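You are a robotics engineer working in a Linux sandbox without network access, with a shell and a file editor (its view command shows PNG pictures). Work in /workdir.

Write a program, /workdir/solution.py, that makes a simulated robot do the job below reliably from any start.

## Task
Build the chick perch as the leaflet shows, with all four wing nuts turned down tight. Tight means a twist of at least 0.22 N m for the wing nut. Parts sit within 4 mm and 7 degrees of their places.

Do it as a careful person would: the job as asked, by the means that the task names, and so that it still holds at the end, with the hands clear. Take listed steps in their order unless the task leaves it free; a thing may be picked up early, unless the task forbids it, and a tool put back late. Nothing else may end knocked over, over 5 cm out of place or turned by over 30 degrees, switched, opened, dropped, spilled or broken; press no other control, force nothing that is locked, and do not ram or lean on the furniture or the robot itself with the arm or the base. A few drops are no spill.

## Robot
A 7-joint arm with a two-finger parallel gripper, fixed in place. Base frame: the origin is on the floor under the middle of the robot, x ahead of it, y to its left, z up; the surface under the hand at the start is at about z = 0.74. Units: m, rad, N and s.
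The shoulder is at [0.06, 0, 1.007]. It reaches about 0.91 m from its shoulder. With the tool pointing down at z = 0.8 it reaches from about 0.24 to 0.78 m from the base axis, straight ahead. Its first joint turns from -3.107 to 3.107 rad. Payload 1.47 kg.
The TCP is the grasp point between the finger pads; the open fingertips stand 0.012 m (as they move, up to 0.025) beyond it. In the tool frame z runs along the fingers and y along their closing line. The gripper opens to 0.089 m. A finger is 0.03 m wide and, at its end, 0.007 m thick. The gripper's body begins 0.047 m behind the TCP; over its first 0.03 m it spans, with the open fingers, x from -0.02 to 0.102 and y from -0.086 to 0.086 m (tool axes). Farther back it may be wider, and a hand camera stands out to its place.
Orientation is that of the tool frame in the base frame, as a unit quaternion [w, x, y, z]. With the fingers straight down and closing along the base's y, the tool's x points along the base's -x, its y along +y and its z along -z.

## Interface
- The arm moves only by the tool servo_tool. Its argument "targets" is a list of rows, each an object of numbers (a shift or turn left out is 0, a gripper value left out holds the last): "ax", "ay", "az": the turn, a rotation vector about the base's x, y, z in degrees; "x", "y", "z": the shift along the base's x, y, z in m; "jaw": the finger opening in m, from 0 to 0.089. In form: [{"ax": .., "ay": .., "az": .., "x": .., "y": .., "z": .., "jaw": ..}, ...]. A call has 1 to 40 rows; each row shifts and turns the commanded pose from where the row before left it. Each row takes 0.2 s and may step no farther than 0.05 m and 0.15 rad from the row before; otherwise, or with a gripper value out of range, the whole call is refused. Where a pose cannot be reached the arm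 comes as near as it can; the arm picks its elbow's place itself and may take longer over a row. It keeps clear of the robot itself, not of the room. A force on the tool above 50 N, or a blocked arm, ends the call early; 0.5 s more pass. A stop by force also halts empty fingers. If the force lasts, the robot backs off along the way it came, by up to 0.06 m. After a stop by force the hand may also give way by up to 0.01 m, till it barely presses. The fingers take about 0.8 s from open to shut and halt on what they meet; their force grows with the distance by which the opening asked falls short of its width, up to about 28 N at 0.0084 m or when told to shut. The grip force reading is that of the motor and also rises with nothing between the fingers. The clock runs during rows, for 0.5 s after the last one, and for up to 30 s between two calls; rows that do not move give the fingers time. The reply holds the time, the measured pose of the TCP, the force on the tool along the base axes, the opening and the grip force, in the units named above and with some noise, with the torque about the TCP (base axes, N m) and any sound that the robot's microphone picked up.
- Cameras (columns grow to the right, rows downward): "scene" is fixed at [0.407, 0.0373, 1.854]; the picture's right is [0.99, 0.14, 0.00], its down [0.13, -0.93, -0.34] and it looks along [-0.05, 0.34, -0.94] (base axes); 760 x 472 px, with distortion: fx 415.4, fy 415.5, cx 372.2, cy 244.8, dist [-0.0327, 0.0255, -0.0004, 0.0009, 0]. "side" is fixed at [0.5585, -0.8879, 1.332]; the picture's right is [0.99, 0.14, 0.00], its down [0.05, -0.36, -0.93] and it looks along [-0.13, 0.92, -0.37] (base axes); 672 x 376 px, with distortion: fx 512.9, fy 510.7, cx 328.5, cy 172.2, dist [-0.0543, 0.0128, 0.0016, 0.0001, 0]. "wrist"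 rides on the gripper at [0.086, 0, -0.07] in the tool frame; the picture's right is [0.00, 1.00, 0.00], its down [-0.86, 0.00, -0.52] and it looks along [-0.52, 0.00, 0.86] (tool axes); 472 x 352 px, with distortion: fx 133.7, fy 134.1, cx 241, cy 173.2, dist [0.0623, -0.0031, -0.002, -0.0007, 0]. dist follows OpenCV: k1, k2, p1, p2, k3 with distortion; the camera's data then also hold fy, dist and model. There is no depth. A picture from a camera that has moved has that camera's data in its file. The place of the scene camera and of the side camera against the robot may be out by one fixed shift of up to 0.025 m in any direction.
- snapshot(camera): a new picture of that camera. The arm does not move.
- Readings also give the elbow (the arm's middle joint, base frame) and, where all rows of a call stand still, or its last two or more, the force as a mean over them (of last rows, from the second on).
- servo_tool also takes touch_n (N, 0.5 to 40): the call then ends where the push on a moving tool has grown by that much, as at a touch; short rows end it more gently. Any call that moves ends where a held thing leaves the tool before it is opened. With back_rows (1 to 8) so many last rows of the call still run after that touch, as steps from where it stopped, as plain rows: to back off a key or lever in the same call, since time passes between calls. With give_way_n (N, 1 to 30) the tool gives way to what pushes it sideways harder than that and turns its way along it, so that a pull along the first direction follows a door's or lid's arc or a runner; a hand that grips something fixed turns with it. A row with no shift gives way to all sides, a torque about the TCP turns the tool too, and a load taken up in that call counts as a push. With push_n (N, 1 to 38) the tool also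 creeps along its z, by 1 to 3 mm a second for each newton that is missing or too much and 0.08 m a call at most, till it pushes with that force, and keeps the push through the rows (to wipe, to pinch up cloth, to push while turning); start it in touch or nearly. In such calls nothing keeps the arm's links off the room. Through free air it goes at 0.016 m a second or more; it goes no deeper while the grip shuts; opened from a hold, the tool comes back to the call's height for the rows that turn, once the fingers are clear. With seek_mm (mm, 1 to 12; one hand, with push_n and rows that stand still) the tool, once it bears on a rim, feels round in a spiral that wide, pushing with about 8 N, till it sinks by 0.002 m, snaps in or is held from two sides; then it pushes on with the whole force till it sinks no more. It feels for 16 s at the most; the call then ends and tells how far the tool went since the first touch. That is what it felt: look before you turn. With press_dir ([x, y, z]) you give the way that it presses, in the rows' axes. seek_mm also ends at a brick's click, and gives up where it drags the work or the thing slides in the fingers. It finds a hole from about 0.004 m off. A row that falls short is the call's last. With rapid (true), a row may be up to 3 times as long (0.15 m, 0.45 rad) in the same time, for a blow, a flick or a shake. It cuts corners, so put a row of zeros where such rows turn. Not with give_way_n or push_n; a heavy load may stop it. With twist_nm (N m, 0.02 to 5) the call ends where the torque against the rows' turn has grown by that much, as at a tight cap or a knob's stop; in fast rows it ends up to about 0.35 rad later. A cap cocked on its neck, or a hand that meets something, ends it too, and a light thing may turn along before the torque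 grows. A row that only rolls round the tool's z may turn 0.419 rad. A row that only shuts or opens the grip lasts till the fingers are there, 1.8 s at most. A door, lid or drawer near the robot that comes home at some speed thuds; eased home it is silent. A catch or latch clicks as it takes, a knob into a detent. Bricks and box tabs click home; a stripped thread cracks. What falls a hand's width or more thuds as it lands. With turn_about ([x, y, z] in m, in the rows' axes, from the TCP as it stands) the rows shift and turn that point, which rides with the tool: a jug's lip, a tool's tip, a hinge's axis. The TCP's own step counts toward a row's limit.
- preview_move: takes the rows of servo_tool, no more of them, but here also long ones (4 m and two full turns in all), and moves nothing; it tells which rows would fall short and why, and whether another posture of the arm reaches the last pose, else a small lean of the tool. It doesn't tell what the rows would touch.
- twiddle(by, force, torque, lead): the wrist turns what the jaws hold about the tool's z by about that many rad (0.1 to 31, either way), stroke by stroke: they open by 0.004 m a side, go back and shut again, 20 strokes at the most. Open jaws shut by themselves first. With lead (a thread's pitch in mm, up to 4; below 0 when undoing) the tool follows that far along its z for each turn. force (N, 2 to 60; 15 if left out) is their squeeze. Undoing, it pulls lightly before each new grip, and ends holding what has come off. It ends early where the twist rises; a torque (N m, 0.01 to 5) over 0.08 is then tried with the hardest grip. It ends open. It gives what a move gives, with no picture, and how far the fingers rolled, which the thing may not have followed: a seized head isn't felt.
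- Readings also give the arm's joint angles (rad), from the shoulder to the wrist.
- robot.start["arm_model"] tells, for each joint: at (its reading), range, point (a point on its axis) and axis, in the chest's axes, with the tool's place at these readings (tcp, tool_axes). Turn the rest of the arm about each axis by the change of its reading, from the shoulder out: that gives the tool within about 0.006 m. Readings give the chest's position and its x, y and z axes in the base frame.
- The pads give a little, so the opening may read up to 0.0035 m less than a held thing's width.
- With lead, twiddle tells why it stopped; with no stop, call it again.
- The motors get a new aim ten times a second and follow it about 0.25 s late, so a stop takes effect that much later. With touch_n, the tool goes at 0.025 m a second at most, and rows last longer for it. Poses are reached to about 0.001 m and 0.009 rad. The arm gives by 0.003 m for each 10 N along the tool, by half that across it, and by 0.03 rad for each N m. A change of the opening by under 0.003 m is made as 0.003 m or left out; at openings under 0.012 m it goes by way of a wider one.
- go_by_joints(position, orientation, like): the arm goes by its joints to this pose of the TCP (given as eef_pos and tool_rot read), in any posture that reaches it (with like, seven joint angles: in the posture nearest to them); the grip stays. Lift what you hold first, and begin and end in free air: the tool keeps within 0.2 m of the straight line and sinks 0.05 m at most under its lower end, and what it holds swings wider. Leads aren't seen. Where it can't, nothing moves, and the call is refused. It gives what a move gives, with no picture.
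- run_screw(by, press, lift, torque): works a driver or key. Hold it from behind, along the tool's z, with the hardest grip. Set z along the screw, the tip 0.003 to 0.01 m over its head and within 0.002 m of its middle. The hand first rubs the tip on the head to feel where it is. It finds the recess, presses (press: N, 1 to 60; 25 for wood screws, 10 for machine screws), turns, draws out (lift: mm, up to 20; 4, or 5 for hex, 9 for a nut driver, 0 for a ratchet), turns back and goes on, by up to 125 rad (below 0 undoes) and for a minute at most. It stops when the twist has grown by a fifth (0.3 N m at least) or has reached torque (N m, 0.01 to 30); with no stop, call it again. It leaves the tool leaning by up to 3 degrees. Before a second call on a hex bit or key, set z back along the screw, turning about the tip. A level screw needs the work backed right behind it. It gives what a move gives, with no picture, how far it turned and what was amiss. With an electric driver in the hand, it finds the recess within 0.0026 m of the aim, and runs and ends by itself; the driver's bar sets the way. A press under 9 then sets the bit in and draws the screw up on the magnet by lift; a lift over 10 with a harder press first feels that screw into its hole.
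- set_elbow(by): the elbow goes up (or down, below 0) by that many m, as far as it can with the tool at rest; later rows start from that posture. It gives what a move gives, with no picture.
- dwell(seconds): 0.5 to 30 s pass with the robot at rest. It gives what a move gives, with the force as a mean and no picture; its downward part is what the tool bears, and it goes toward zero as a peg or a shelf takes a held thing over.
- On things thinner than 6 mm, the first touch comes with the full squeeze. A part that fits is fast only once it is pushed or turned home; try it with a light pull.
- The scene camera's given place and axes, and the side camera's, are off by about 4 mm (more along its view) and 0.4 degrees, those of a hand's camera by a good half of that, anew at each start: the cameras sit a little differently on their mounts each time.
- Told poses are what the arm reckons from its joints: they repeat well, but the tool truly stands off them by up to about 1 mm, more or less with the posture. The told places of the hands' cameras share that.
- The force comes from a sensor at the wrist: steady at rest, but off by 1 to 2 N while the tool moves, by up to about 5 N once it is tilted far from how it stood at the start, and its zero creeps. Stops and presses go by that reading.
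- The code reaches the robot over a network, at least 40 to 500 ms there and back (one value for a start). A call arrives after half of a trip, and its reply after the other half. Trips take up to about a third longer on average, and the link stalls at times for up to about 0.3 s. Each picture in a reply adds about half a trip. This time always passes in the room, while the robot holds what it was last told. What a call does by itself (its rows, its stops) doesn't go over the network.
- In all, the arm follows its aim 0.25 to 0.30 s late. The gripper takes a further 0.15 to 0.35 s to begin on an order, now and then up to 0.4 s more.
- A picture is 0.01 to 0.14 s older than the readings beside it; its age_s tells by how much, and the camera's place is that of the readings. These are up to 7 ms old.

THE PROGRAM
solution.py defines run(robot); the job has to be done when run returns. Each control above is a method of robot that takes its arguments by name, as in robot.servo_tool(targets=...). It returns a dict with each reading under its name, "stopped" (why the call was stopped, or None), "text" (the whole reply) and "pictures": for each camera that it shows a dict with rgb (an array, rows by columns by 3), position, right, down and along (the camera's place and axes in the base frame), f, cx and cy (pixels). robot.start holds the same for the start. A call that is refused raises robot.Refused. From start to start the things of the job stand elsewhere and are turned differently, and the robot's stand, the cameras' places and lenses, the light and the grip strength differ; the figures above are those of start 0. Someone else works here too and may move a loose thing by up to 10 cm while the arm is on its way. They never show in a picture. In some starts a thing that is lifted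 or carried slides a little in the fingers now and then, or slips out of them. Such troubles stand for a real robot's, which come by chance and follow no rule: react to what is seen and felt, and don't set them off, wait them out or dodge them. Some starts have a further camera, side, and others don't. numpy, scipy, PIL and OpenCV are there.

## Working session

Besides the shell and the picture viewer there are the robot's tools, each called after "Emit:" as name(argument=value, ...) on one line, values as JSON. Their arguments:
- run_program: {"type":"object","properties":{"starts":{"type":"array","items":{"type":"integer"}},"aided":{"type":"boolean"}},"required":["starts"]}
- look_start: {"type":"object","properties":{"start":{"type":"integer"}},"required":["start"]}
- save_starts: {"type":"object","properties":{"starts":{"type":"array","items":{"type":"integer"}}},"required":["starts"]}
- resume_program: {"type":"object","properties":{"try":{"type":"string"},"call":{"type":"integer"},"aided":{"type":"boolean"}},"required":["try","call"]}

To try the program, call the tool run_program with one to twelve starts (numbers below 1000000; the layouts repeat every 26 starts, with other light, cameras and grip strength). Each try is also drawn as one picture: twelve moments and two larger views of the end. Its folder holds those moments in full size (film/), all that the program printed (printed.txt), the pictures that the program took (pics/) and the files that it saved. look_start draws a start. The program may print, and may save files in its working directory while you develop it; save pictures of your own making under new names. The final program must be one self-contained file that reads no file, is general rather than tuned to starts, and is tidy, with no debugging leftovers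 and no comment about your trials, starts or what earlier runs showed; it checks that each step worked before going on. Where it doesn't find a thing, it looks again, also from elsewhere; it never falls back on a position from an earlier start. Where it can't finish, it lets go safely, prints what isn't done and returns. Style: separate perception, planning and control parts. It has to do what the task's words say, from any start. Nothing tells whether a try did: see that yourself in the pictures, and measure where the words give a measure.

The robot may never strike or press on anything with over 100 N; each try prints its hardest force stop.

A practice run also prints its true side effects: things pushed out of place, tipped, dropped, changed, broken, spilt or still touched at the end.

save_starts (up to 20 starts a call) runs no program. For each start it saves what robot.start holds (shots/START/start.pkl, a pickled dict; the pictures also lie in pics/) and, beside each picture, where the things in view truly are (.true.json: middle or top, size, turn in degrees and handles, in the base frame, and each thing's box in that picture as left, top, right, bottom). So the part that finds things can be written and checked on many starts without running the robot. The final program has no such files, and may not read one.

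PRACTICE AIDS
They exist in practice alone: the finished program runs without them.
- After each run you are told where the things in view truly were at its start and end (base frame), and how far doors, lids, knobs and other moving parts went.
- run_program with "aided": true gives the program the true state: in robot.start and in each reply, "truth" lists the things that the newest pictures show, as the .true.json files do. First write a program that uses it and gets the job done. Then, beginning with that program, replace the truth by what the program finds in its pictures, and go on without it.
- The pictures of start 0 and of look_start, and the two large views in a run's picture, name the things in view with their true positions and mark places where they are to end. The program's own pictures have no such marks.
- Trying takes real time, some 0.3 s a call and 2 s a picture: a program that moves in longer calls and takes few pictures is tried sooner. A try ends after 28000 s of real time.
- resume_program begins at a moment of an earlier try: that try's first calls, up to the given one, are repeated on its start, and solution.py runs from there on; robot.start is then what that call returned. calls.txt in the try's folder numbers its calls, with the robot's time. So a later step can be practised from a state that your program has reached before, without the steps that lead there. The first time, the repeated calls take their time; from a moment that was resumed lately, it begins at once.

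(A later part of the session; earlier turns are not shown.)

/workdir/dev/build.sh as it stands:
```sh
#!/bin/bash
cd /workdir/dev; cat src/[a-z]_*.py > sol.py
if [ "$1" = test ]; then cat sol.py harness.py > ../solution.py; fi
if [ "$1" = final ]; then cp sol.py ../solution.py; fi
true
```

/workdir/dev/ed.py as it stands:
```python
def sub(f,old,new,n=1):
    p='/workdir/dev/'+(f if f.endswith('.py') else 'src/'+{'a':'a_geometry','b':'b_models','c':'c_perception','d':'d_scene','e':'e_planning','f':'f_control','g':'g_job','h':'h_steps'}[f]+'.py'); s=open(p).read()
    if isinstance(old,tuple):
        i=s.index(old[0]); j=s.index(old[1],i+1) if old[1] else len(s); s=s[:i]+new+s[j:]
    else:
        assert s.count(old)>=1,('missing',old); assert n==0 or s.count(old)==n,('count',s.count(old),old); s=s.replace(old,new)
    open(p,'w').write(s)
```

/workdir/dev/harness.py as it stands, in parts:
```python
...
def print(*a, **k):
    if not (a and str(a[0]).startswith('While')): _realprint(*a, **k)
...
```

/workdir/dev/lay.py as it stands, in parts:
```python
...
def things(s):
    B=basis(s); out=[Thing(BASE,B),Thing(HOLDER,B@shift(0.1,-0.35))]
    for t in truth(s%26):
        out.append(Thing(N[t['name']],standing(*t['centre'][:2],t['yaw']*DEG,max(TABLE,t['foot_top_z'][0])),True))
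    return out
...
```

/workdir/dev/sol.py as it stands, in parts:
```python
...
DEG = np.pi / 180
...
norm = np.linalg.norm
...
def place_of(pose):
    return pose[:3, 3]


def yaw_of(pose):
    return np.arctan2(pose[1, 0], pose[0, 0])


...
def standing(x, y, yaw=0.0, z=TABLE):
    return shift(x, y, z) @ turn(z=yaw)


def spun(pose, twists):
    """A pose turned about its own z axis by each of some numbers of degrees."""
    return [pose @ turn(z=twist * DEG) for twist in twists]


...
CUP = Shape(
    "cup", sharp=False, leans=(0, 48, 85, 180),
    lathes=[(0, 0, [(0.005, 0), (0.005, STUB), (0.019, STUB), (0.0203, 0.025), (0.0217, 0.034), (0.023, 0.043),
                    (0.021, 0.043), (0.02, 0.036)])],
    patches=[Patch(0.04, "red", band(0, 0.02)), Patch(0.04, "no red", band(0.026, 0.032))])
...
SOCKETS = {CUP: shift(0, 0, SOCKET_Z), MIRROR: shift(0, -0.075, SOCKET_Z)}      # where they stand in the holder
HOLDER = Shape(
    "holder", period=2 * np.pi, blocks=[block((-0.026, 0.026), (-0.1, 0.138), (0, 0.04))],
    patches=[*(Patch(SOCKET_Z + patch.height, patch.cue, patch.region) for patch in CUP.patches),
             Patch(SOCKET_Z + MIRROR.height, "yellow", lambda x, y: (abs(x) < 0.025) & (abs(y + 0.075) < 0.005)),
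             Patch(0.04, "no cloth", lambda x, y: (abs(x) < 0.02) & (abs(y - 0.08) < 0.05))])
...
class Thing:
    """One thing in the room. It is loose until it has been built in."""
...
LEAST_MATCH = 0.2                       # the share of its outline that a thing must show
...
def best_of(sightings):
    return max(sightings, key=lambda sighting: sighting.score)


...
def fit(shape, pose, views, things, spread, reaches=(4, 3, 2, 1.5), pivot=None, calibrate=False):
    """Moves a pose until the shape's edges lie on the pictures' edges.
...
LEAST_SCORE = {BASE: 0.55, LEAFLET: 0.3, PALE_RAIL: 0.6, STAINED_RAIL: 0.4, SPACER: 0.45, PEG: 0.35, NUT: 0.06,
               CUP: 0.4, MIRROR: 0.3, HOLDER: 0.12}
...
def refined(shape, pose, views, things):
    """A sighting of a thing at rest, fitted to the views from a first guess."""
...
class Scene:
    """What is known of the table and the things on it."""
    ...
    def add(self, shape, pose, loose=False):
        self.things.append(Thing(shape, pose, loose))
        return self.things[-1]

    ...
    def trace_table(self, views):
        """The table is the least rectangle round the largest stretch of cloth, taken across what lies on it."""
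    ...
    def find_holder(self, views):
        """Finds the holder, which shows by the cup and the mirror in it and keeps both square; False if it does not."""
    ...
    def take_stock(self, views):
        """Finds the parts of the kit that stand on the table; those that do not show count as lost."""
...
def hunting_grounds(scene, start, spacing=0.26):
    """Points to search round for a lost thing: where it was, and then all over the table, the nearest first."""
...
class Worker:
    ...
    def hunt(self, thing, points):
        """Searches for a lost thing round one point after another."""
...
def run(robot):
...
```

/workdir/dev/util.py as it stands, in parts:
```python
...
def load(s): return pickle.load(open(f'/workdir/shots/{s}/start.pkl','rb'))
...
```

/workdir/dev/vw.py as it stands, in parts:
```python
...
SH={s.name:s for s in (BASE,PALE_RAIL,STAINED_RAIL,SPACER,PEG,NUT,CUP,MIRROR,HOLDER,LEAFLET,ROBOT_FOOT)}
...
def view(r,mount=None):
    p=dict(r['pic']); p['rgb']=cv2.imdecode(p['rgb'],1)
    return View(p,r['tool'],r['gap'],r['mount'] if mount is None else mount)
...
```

```bash
cd /workdir/dev; cp -r src src_bak14; cat > e1.py <<'E'
from ed import sub
sub('d', ('''        if score < LEAST_SCORE[HOLDER]:
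            return False
''', '''    def take_stock('''), '''        cup = place_of(refined(CUP, guess @ SOCKETS[CUP], views, self.things).pose)
        pose, match = best_of(fit(HOLDER, pose, views, self.things, (0.002, 0.002, 0, 0, 0, 0.03))
                              for pose in spun(standing(*cup[:2], yaw_of(guess)), range(-16, 17, 4)))
        if score < LEAST_SCORE[HOLDER] or match < LEAST_MATCH:
            return False
        for shape, socket in SOCKETS.items():
            x, y, z = place_of(refined(shape, pose @ socket, views, self.things).pose)
            self.add(shape, standing(x, y, yaw_of(pose), z), loose=True)
        self.add(HOLDER, pose)
        return True

''')
sub('g', '''BASE_MATCH = 0.45
''', '''SEARCHES = 45                           # after so many, a lost thing is only looked for where it was last seen
BASE_MATCH = 0.45
''')
sub('g', '''        self.survey_heights = cycle((0.26, 0.32, 0.23))
''', '''        self.survey_heights = cycle((0.26, 0.32, 0.23))
        self.searches = 0
''')
sub('g', '''        for point in points:
            for _ in range(2):
''', '''        for point in points:
            self.searches += 1
            for _ in range(2):
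''')
sub('g', '''                self.hunt(thing, hunting_grounds(scene, thing.middle))
''', '''                widely = thing.tries not in thing.leads and self.searches < SEARCHES
                self.hunt(thing, hunting_grounds(scene, thing.middle) if widely else [thing.middle])
''')
E
python3 e1.py; ./build.sh; awk 'length>120{print FILENAME": "FNR}' src/*.py; cat > e5.py <<'E'
from vw import *
import time
from multiprocessing import Pool
def job(run):
    L=[]
    for l in open(f'/workdir/runs/{run}/log.txt'):
        if 'fit holder' in l: break
        L.append(l)
    n=sum(l.startswith('    view') for l in L); f=open(f'/workdir/runs/{run}/views.pkl','rb'); R=[pickle.load(f) for _ in range(n+1)]; r=R[n]
    V=[view(x,r['mount']) for x in R[:n]]
    sc=Scene(); sc.trace_table(V[:6]); sc.things=[Thing(SH[a],p,l) for a,p,l in r['things'] if a in('robot','base','leaflet')]
    t=time.process_time(); ok=sc.find_holder(V); t=time.process_time()-t
    if not ok: return run,'FAILED'
    tr={t['name']:t for x in R[:n] for t in x['truth'] or []}; cup,mir,h=sc.things[-3:]
    oh=next(p for a,p,l in r['things'] if a=='holder')
    e=lambda th,nm: round(norm((th.place-tr[nm]['centre'])[:2])*1e3,1) if nm in tr else None
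    return run[4:],'%ds'%t,'match %.2f'%fit(HOLDER,h.pose,V,sc.things[:3],[1e-4]*6,(1.5,)).score,'vs old %.1fmm %.1fdeg'%(norm(place_of(oh)-h.place)*1e3,(yaw_of(h.pose)-yaw_of(oh))/DEG),e(cup,'treat cup'),e(mir,'small mirror')
if __name__=='__main__':
    ds='064_start516 046_start267 050_start415 061_start473 046_start263 048_start405 062_start478 043_start241'.split()+[d.split('/')[-1] for d in sorted(glob.glob('/workdir/runs/06[34]*_start4*'))]
    with Pool(2) as p:
        for o in p.imap_unordered(job,ds): print(*o,flush=True)
E
OMP_NUM_THREADS=1 timeout 240 python3 e5.py
```

```text
start516 7s match 0.53 vs old 2.2mm 10.7deg 1.6 0.4
start267 8s match 0.45 vs old 0.1mm 0.1deg 1.2 0.0
start415 8s match 0.45 vs old 0.0mm 0.0deg 0.6 0.1
start473 8s match 0.45 vs old 0.1mm 0.1deg 2.7 1.4
start263 8s match 0.51 vs old 0.1mm 0.1deg 0.6 1.9
start405 8s match 0.49 vs old 0.1mm 0.1deg 0.7 1.2
start478 8s match 0.50 vs old 0.0mm 0.0deg 0.4 0.9
start241 8s match 0.49 vs old 0.1mm 0.0deg 1.3 0.6
start486 8s match 0.57 vs old 0.0mm 0.0deg 0.6 1.0
start487 8s match 0.60 vs old 0.0mm -0.0deg 1.5 0.4
start488 8s match 0.55 vs old 0.0mm 0.0deg 2.2 2.0
start489 8s match 0.56 vs old 0.1mm 0.1deg 1.5 1.5
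start490 7s match 0.49 vs old 7.3mm 0.0deg 0.3 0.2
start491 8s match 0.64 vs old 0.0mm -0.0deg 0.9 0.5
start488 8s match 0.53 vs old 0.1mm 0.0deg 1.9 1.7
start492 8s match 0.55 vs old 0.1mm 0.0deg 2.3 0.8
start493 8s match 0.53 vs old 0.1mm 0.1deg 2.1 0.6
start494 8s match 0.59 vs old 0.0mm 0.0deg 0.7 0.7
start495 8s match 0.49 vs old 0.0mm 0.0deg 2.1 0.4
start496 8s match 0.62 vs old 0.0mm -0.0deg 0.1 0.4
start499 8s match 0.62 vs old 0.1mm 0.0deg 1.6 1.1
```

```bash
cd /workdir/dev; ./build.sh final; wc -l /workdir/solution.py; awk 'length>120' /workdir/solution.py | wc -l; python3 -c "import ast;ast.parse(open('/workdir/solution.py').read())"; grep -n -i "truth\|CHAOS\|open(\|pickle" /workdir/solution.py | head; cp -r src src_bak15; cp /workdir/solution.py final_v1.py
```

```text
2367 /workdir/solution.py
0
```

Emit:
run_program(starts=[542,543,544,545,546,547])

```text
start 542: the program ran to its end; ended at 1230 s after 567 calls; force stops 0; side effects: none; picture: runs/065_start542/film.png
truly, at the start (base frame, m): pale rail middle [0.074, 0.601, 0.749], turned 47.0 degrees; stained rail middle [0.022, 0.679, 0.749], turned 47.0 degrees; stained rail middle [-0.046, 0.763, 0.749], turned -130.0 degrees; round spacer middle [0.146, 0.348, 0.762], turned 85.0 degrees; round spacer middle [0.495, 0.227, 0.762], turned -167.0 degrees; round spacer middle [0.629, 0.426, 0.762], turned -166.0 degrees; round spacer middle [0.431, 0.191, 0.762], turned 50.0 degrees; round spacer middle [0.202, 0.296, 0.762], turned 54.0 degrees; round spacer middle [0.473, 0.326, 0.762], turned 76.0 degrees; wooden peg middle [0.423, 0.072, 0.767], turned -111.0 degrees; wooden peg middle [0.488, 0.47, 0.767], turned 70.0 degrees; treat cup middle [0.576, 0.293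, 0.784], turned -45.0 degrees; small mirror middle [0.629, 0.24, 0.806], turned 45.0 degrees; wing nut middle [0.548, 0.154, 0.75], turned 97.0 degrees; wing nut middle [0.316, 0.187, 0.75], turned 165.0 degrees; wing nut middle [0.704, 0.241, 0.75], turned 76.0 degrees
truly, at the end (base frame, m): pale rail middle [0.197, 0.41, 0.779], turned 135.0 degrees; stained rail middle [0.258, 0.47, 0.832], turned 135.0 degrees; stained rail middle [0.318, 0.53, 0.877], turned 135.0 degrees; round spacer middle [0.406, 0.442, 0.8], turned 63.0 degrees; round spacer middle [0.229, 0.618, 0.8], turned -115.0 degrees; round spacer middle [0.406, 0.442, 0.845], turned -151.0 degrees; round spacer middle [0.345, 0.381, 0.8], turned 89.0 degrees; round spacer middle [0.169, 0.559, 0.8], turned 69.0 degrees; round spacer middle [0.229, 0.619, 0.845], turned 106.0 degrees; wooden peg middle [0.109, 0.498, 0.779], turned -35.0 degrees; wooden peg middle [0.287, 0.321, 0.779], turned 88.0 degrees; treat cup middle [0.258, 0.47, 0.846], turned 45.0 degrees; small mirror middle [0.318, 0.529, 0.913], turned -45.0 degrees; wing nut middle [0.169, 0.558, 0.852], turned -164.0 degrees; wing nut middle [0.346, 0.381, 0.852], turned -3.0 degrees; wing nut middle [0.406, 0.442, 0.897], turned 174.0 degrees
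While trying to turn the rear left wing nut down tight, the wing nut slipped out of the fingers.
The chick perch is built.

start 543: the program ran to its end; ended at 1522 s after 640 calls; force stops 0; side effects: none; picture: runs/065_start543/film.png
truly, at the start (base frame, m): pale rail middle [0.131, 0.659, 0.749], turned 48.0 degrees; stained rail middle [0.107, 0.735, 0.749], turned -139.0 degrees; stained rail middle [0.002, 0.784, 0.749], turned 35.0 degrees; round spacer middle [0.502, 0.226, 0.762], turned 134.0 degrees; round spacer middle [0.436, 0.117, 0.762], turned 32.0 degrees; round spacer middle [0.392, 0.186, 0.762], turned 116.0 degrees; round spacer middle [0.561, 0.287, 0.762], turned -172.0 degrees; round spacer middle [0.407, 0.262, 0.762], turned -103.0 degrees; round spacer middle [0.551, 0.168, 0.762], turned -73.0 degrees; wooden peg middle [0.69, 0.188, 0.767], turned -123.0 degrees; wooden peg middle [0.524, 0.088, 0.767], turned 167.0 degrees; treat cup middle [0.612, 0.329, 0.784], turned -45.0 degrees; small mirror middle [0.665, 0.276, 0.806], turned 45.0 degrees; wing nut middle [0.48, 0.273, 0.75], turned 47.0 degrees; wing nut middle [0.754, 0.307, 0.75], turned -29.0 degrees; wing nut middle [0.474, 0.634, 0.75], turned -145.0 degrees
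truly, at the end (base frame, m): pale rail middle [0.233, 0.445, 0.779], turned 135.0 degrees; stained rail middle [0.292, 0.506, 0.832], turned 135.0 degrees; stained rail middle [0.352, 0.566, 0.877], turned 136.0 degrees; round spacer middle [0.204, 0.594, 0.8], turned 180.0 degrees; round spacer middle [0.381, 0.417, 0.8], turned 91.0 degrees; round spacer middle [0.263, 0.653, 0.8], turned 169.0 degrees; round spacer middle [0.442, 0.477, 0.8], turned -150.0 degrees; round spacer middle [0.264, 0.654, 0.845], turned -60.0 degrees; round spacer middle [0.442, 0.478, 0.845], turned -43.0 degrees; wooden peg middle [0.322, 0.357, 0.779], turned -71.0 degrees; wooden peg middle [0.144, 0.533, 0.779], turned -132.0 degrees; treat cup middle [0.292, 0.506, 0.846], turned 45.0 degrees; small mirror middle [0.353, 0.565, 0.913], turned -45.0 degrees; wing nut middle [0.382, 0.417, 0.852], turned 175.0 degrees; wing nut middle [0.264, 0.653, 0.897], turned -164.0 degrees; wing nut middle [0.441, 0.477, 0.897], turned 175.0 degrees
While trying to put the rear stained rail on its bolts, the stained rail slipped out of the fingers.
While trying to turn the front right wing nut down tight, the wing nut slipped out of the fingers.
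While trying to turn the rear right wing nut down tight, the wing nut slipped out of the fingers.
The chick perch is built.

start 544: the program ran to its end; ended at 1455 s after 644 calls; force stops 0; side effects: none; picture: runs/065_start544/film.png
truly, at the start (base frame, m): pale rail middle [0.472, 0.335, 0.749], turned 4.0 degrees; stained rail middle [0.441, 0.403, 0.749], turned 1.0 degrees; stained rail middle [0.497, 0.508, 0.749], turned -17.0 degrees; round spacer middle [0.34, -0.376, 0.762], turned -23.0 degrees; round spacer middle [0.464, -0.378, 0.762], turned -20.0 degrees; round spacer middle [0.402, -0.171, 0.762], turned 67.0 degrees; round spacer middle [0.279, -0.236, 0.762], turned 81.0 degrees; round spacer middle [0.694, -0.26, 0.762], turned -7.0 degrees; round spacer middle [0.468, -0.161, 0.762], turned -77.0 degrees; wooden peg middle [0.691, -0.101, 0.767], turned 154.0 degrees; wooden peg middle [0.522, -0.137, 0.767], turned 40.0 degrees; treat cup middle [0.565, -0.25, 0.784], turned -90.0 degrees; small mirror middle [0.565, -0.325, 0.806], turned 0.0 degrees; wing nut middle [0.646, -0.334, 0.75], turned 29.0 degrees; wing nut middle [0.693, -0.387, 0.75], turned -170.0 degrees; wing nut middle [0.303, -0.03, 0.75], turned 142.0 degrees
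truly, at the end (base frame, m): pale rail middle [0.381, 0.1, 0.779], turned 90.0 degrees; stained rail middle [0.466, 0.101, 0.832], turned 90.0 degrees; stained rail middle [0.551, 0.101, 0.877], turned 90.0 degrees; round spacer middle [0.551, -0.025, 0.845], turned 37.0 degrees; round spacer middle [0.551, -0.025, 0.8], turned 37.0 degrees; round spacer middle [0.467, -0.024, 0.8], turned 67.0 degrees; round spacer middle [0.55, 0.225, 0.8], turned 160.0 degrees; round spacer middle [0.551, 0.226, 0.845], turned 39.0 degrees; round spacer middle [0.466, 0.226, 0.8], turned -32.0 degrees; wooden peg middle [0.381, -0.025, 0.779], turned 169.0 degrees; wooden peg middle [0.381, 0.226, 0.779], turned 74.0 degrees; treat cup middle [0.467, 0.101, 0.846], turned 0.0 degrees; small mirror middle [0.551, 0.101, 0.913], turned -90.0 degrees; wing nut middle [0.551, -0.025, 0.897], turned 126.0 degrees; wing nut middle [0.551, 0.225, 0.897], turned -33.0 degrees; wing nut middle [0.466, -0.025, 0.852], turned -57.0 degrees
While trying to turn the front left wing nut down tight, the wing nut is no longer where it was.
The chick perch is built.

start 545: the program ran to its end; ended at 1409 s after 630 calls; force stops 0; side effects: none; picture: runs/065_start545/film.png
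truly, at the start (base frame, m): pale rail middle [0.179, 0.541, 0.749], turned 46.0 degrees; stained rail middle [0.107, 0.604, 0.749], turned 42.0 degrees; stained rail middle [0.027, 0.685, 0.749], turned 25.0 degrees; round spacer middle [0.411, 0.166, 0.762], turned 162.0 degrees; round spacer middle [0.454, 0.106, 0.762], turned -112.0 degrees; round spacer middle [0.77, 0.286, 0.762], turned 49.0 degrees; round spacer middle [0.195, 0.297, 0.762], turned 1.0 degrees; round spacer middle [0.499, 0.015, 0.762], turned 178.0 degrees; round spacer middle [0.695, 0.321, 0.762], turned -76.0 degrees; wooden peg middle [0.577, 0.424, 0.767], turned -97.0 degrees; wooden peg middle [0.485, 0.263, 0.767], turned -115.0 degrees; treat cup middle [0.647, 0.223, 0.784], turned -45.0 degrees; small mirror middle [0.7, 0.17, 0.806], turned 45.0 degrees; wing nut middle [0.571, 0.237, 0.75], turned -26.0 degrees; wing nut middle [0.626, 0.072, 0.75], turned -62.0 degrees; wing nut middle [0.538, 0.198, 0.75], turned 89.0 degrees
truly, at the end (base frame, m): pale rail middle [0.268, 0.34, 0.779], turned 135.0 degrees; stained rail middle [0.328, 0.4, 0.832], turned 135.0 degrees; stained rail middle [0.388, 0.46, 0.877], turned 135.0 degrees; round spacer middle [0.241, 0.489, 0.8], turned -152.0 degrees; round spacer middle [0.477, 0.371, 0.8], turned -88.0 degrees; round spacer middle [0.301, 0.549, 0.845], turned 94.0 degrees; round spacer middle [0.477, 0.371, 0.845], turned -14.0 degrees; round spacer middle [0.301, 0.549, 0.8], turned -125.0 degrees; round spacer middle [0.417, 0.31, 0.8], turned -91.0 degrees; wooden peg middle [0.18, 0.429, 0.779], turned -61.0 degrees; wooden peg middle [0.355, 0.251, 0.779], turned -103.0 degrees; treat cup middle [0.328, 0.4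, 0.846], turned 44.0 degrees; small mirror middle [0.389, 0.46, 0.913], turned -45.0 degrees; wing nut middle [0.301, 0.548, 0.897], turned 11.0 degrees; wing nut middle [0.24, 0.488, 0.852], turned -167.0 degrees; wing nut middle [0.416, 0.311, 0.852], turned -176.0 degrees
While trying to set the left peg, the peg is no longer where it was.
While trying to turn the rear right wing nut down tight, the wing nut is no longer where it was.
The chick perch is built.

start 546: the program ran to its end; ended at 1509 s after 616 calls; force stops 0; side effects: none; picture: runs/065_start546/film.png
truly, at the start (base frame, m): pale rail middle [0.161, 0.561, 0.749], turned 41.0 degrees; stained rail middle [0.104, 0.603, 0.749], turned 42.0 degrees; stained rail middle [0.052, 0.699, 0.749], turned 42.0 degrees; round spacer middle [0.64, 0.353, 0.762], turned -178.0 degrees; round spacer middle [0.514, -0.016, 0.762], turned -54.0 degrees; round spacer middle [0.703, 0.064, 0.762], turned -164.0 degrees; round spacer middle [0.253, 0.224, 0.762], turned 76.0 degrees; round spacer middle [0.586, 0.162, 0.762], turned 90.0 degrees; round spacer middle [0.475, 0.137, 0.762], turned 125.0 degrees; wooden peg middle [0.519, 0.324, 0.765], turned 5.0 degrees; wooden peg middle [0.608, 0.061, 0.767], turned -56.0 degrees; treat cup middle [0.647, 0.223, 0.784], turned -45.0 degrees; small mirror middle [0.7, 0.17, 0.806], turned 45.0 degrees; wing nut middle [0.415, 0.187, 0.75], turned -114.0 degrees; wing nut middle [0.661, 0.126, 0.75], turned -28.0 degrees; wing nut middle [0.39, 0.123, 0.75], turned -88.0 degrees
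truly, at the end (base frame, m): pale rail middle [0.269, 0.339, 0.779], turned 135.0 degrees; stained rail middle [0.328, 0.399, 0.832], turned 135.0 degrees; stained rail middle [0.389, 0.459, 0.877], turned -45.0 degrees; round spacer middle [0.478, 0.371, 0.8], turned -160.0 degrees; round spacer middle [0.301, 0.548, 0.8], turned 13.0 degrees; round spacer middle [0.478, 0.37, 0.845], turned -120.0 degrees; round spacer middle [0.241, 0.488, 0.8], turned 90.0 degrees; round spacer middle [0.302, 0.548, 0.845], turned 120.0 degrees; round spacer middle [0.418, 0.311, 0.8], turned 122.0 degrees; wooden peg middle [0.357, 0.251, 0.779], turned 30.0 degrees; wooden peg middle [0.18, 0.428, 0.779], turned 18.0 degrees; treat cup middle [0.329, 0.399, 0.846], turned 45.0 degrees; small mirror middle [0.389, 0.459, 0.913], turned -45.0 degrees; wing nut middle [0.241, 0.488, 0.852], turned -168.0 degrees; wing nut middle [0.477, 0.371, 0.897], turned 164.0 degrees; wing nut middle [0.417, 0.311, 0.852], turned -14.0 degrees
While trying to put the front left spacer on its bolt, the spacer is no longer where it was.
The chick perch is built.

start 547: the program ran to its end; ended at 1450 s after 584 calls; force stops 0; side effects: none; picture: runs/065_start547/film.png
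truly, at the start (base frame, m): pale rail middle [0.523, 0.379, 0.749], turned -5.0 degrees; stained rail middle [0.466, 0.452, 0.749], turned -2.0 degrees; stained rail middle [0.466, 0.592, 0.749], turned -168.0 degrees; round spacer middle [0.37, -0.092, 0.762], turned 99.0 degrees; round spacer middle [0.69, -0.259, 0.762], turned -168.0 degrees; round spacer middle [0.335, -0.308, 0.762], turned 122.0 degrees; round spacer middle [0.457, -0.224, 0.762], turned -41.0 degrees; round spacer middle [0.666, -0.335, 0.762], turned -70.0 degrees; round spacer middle [0.67, -0.179, 0.762], turned -126.0 degrees; wooden peg middle [0.533, -0.123, 0.77], turned -156.0 degrees; wooden peg middle [0.374, -0.219, 0.767], turned 104.0 degrees; treat cup middle [0.565, -0.2, 0.784], turned -90.0 degrees; small mirror middle [0.565, -0.275, 0.806], turned 0.0 degrees; wing nut middle [0.465, -0.099, 0.75], turned 95.0 degrees; wing nut middle [0.631, -0.265, 0.75], turned 91.0 degrees; wing nut middle [0.29, 0.043, 0.75], turned -53.0 degrees
truly, at the end (base frame, m): pale rail middle [0.377, 0.15, 0.779], turned 89.0 degrees; stained rail middle [0.461, 0.148, 0.832], turned 90.0 degrees; stained rail middle [0.546, 0.147, 0.877], turned 90.0 degrees; round spacer middle [0.46, 0.024, 0.8], turned 143.0 degrees; round spacer middle [0.545, 0.023, 0.845], turned -154.0 degrees; round spacer middle [0.462, 0.273, 0.8], turned -165.0 degrees; round spacer middle [0.548, 0.273, 0.845], turned -13.0 degrees; round spacer middle [0.545, 0.022, 0.8], turned -48.0 degrees; round spacer middle [0.548, 0.273, 0.8], turned -75.0 degrees; wooden peg middle [0.375, 0.024, 0.779], turned -146.0 degrees; wooden peg middle [0.378, 0.274, 0.779], turned 179.0 degrees; treat cup middle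 [0.461, 0.148, 0.846], turned -1.0 degrees; small mirror middle [0.546, 0.147, 0.913], turned -91.0 degrees; wing nut middle [0.462, 0.273, 0.852], turned -19.0 degrees; wing nut middle [0.545, 0.023, 0.897], turned -56.0 degrees; wing nut middle [0.46, 0.023, 0.852], turned 138.0 degrees
The chick perch is built.
```

View /workdir/runs/065_start543/film.png

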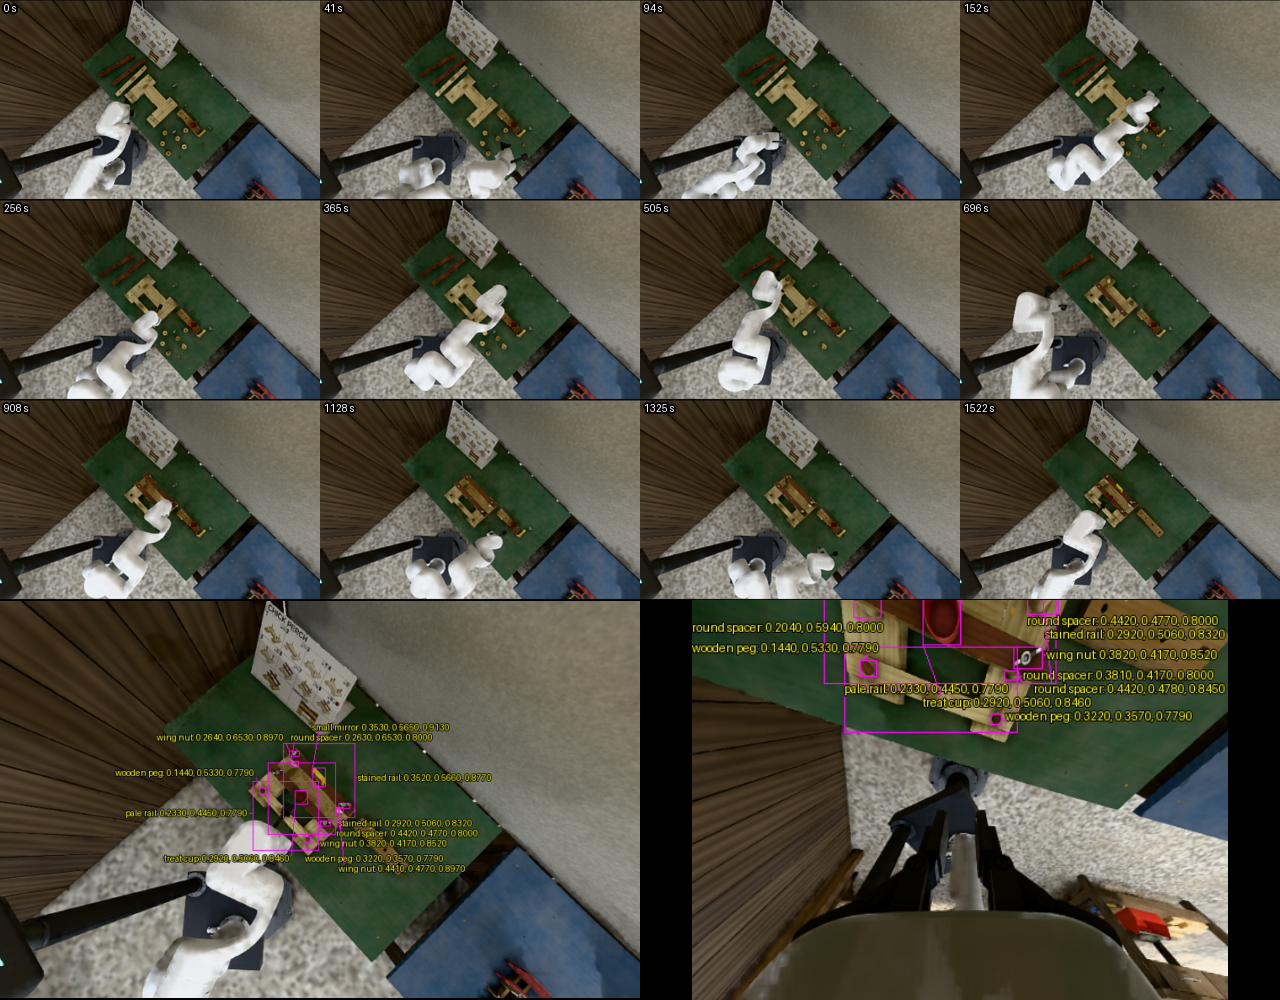

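```bash
cd /workdir/runs; ls 065_start543 065_start543/film; for s in 542 543 544 545 546 547; do echo == $s; cat 065_start$s/printed.txt; done
```

```text
065_start543:
calls.txt
film
film.png
pics
printed.txt
solution.py

065_start543/film:
00_0s.png
01_41s.png
02_94s.png
03_152s.png
04_256s.png
05_365s.png
06_505s.png
07_696s.png
08_908s.png
09_1128s.png
10_1325s.png
11_1522s.png
== 542
While trying to turn the rear left wing nut down tight, the wing nut slipped out of the fingers.
The chick perch is built.
== 543
While trying to put the rear stained rail on its bolts, the stained rail slipped out of the fingers.
While trying to turn the front right wing nut down tight, the wing nut slipped out of the fingers.
While trying to turn the rear right wing nut down tight, the wing nut slipped out of the fingers.
The chick perch is built.
== 544
While trying to turn the front left wing nut down tight, the wing nut is no longer where it was.
The chick perch is built.
== 545
While trying to set the left peg, the peg is no longer where it was.
While trying to turn the rear right wing nut down tight, the wing nut is no longer where it was.
The chick perch is built.
== 546
While trying to put the front left spacer on its bolt, the spacer is no longer where it was.
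The chick perch is built.
== 547
The chick perch is built.
```

```bash
cd /workdir/runs; ls 065_start543/pics | tail -12; ls 065_start543/pics | wc -l; tail -25 065_start543/calls.txt | cut -c1-200; sed -n 1,400p /workdir/dev/src/h_steps.py | grep -n "def " 
```

```text
675_wrist.json
675_wrist.png
679_wrist.json
679_wrist.png
682_wrist.json
682_wrist.png
688_wrist.json
688_wrist.png
691_wrist.json
691_wrist.png
697_wrist.json
697_wrist.png
320
616 1468.1 s servo_tool
617 1470.0 s servo_tool
618 1470.2 s snapshot
619 1472.0 s servo_tool
620 1477.4 s servo_tool
621 1477.7 s snapshot
622 1479.8 s servo_tool
623 1483.4 s servo_tool
624 1483.6 s snapshot
625 1484.9 s servo_tool
626 1487.9 s servo_tool
627 1489.4 s servo_tool
628 1491.2 s servo_tool
629 1497.8 s servo_tool
630 1498.0 s snapshot
631 1500.0 s servo_tool
632 1501.6 s servo_tool
633 1501.8 s snapshot
634 1503.2 s servo_tool
635 1507.8 s servo_tool
636 1511.9 s servo_tool
637 1513.3 s servo_tool
638 1515.7 s servo_tool
639 1515.9 s snapshot
640 1521.9 s servo_tool
17:    def build_in(self, shape, owner, seat, twists, mouth, insert, early=0.0):
40:    def present(self, owner, seat, mouth):
64:    def work_in(self, seat, touch, near=0.004, pace=0.002, review=None, wall=np.inf):
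91:    def confirm(self, thing, seat, mouth, felt):
112:    def slide_on(self, seat, touch, early=0.0, near=0.004, pace=0.002):
117:    def sight_tip(self, top, aside):
125:    def push_peg(self, seat, side):
145:    def hang_on_bolts(self, seat):
172:    def thread_on(self, seat):
190:    def run_down(self, foot):
219:    def lay_pale_rail(self):
223:    def set_peg(self, side):
229:    def set_spacer(self, x, side, level):
236:    def hang_rail(self, x, level):
241:    def screw_nut(self, x, side, level):
254:    def plug(self, shape, x, level, twists):
259:    def steps(self):
277:    def attempt(self, name, step):
289:def run(robot):
```

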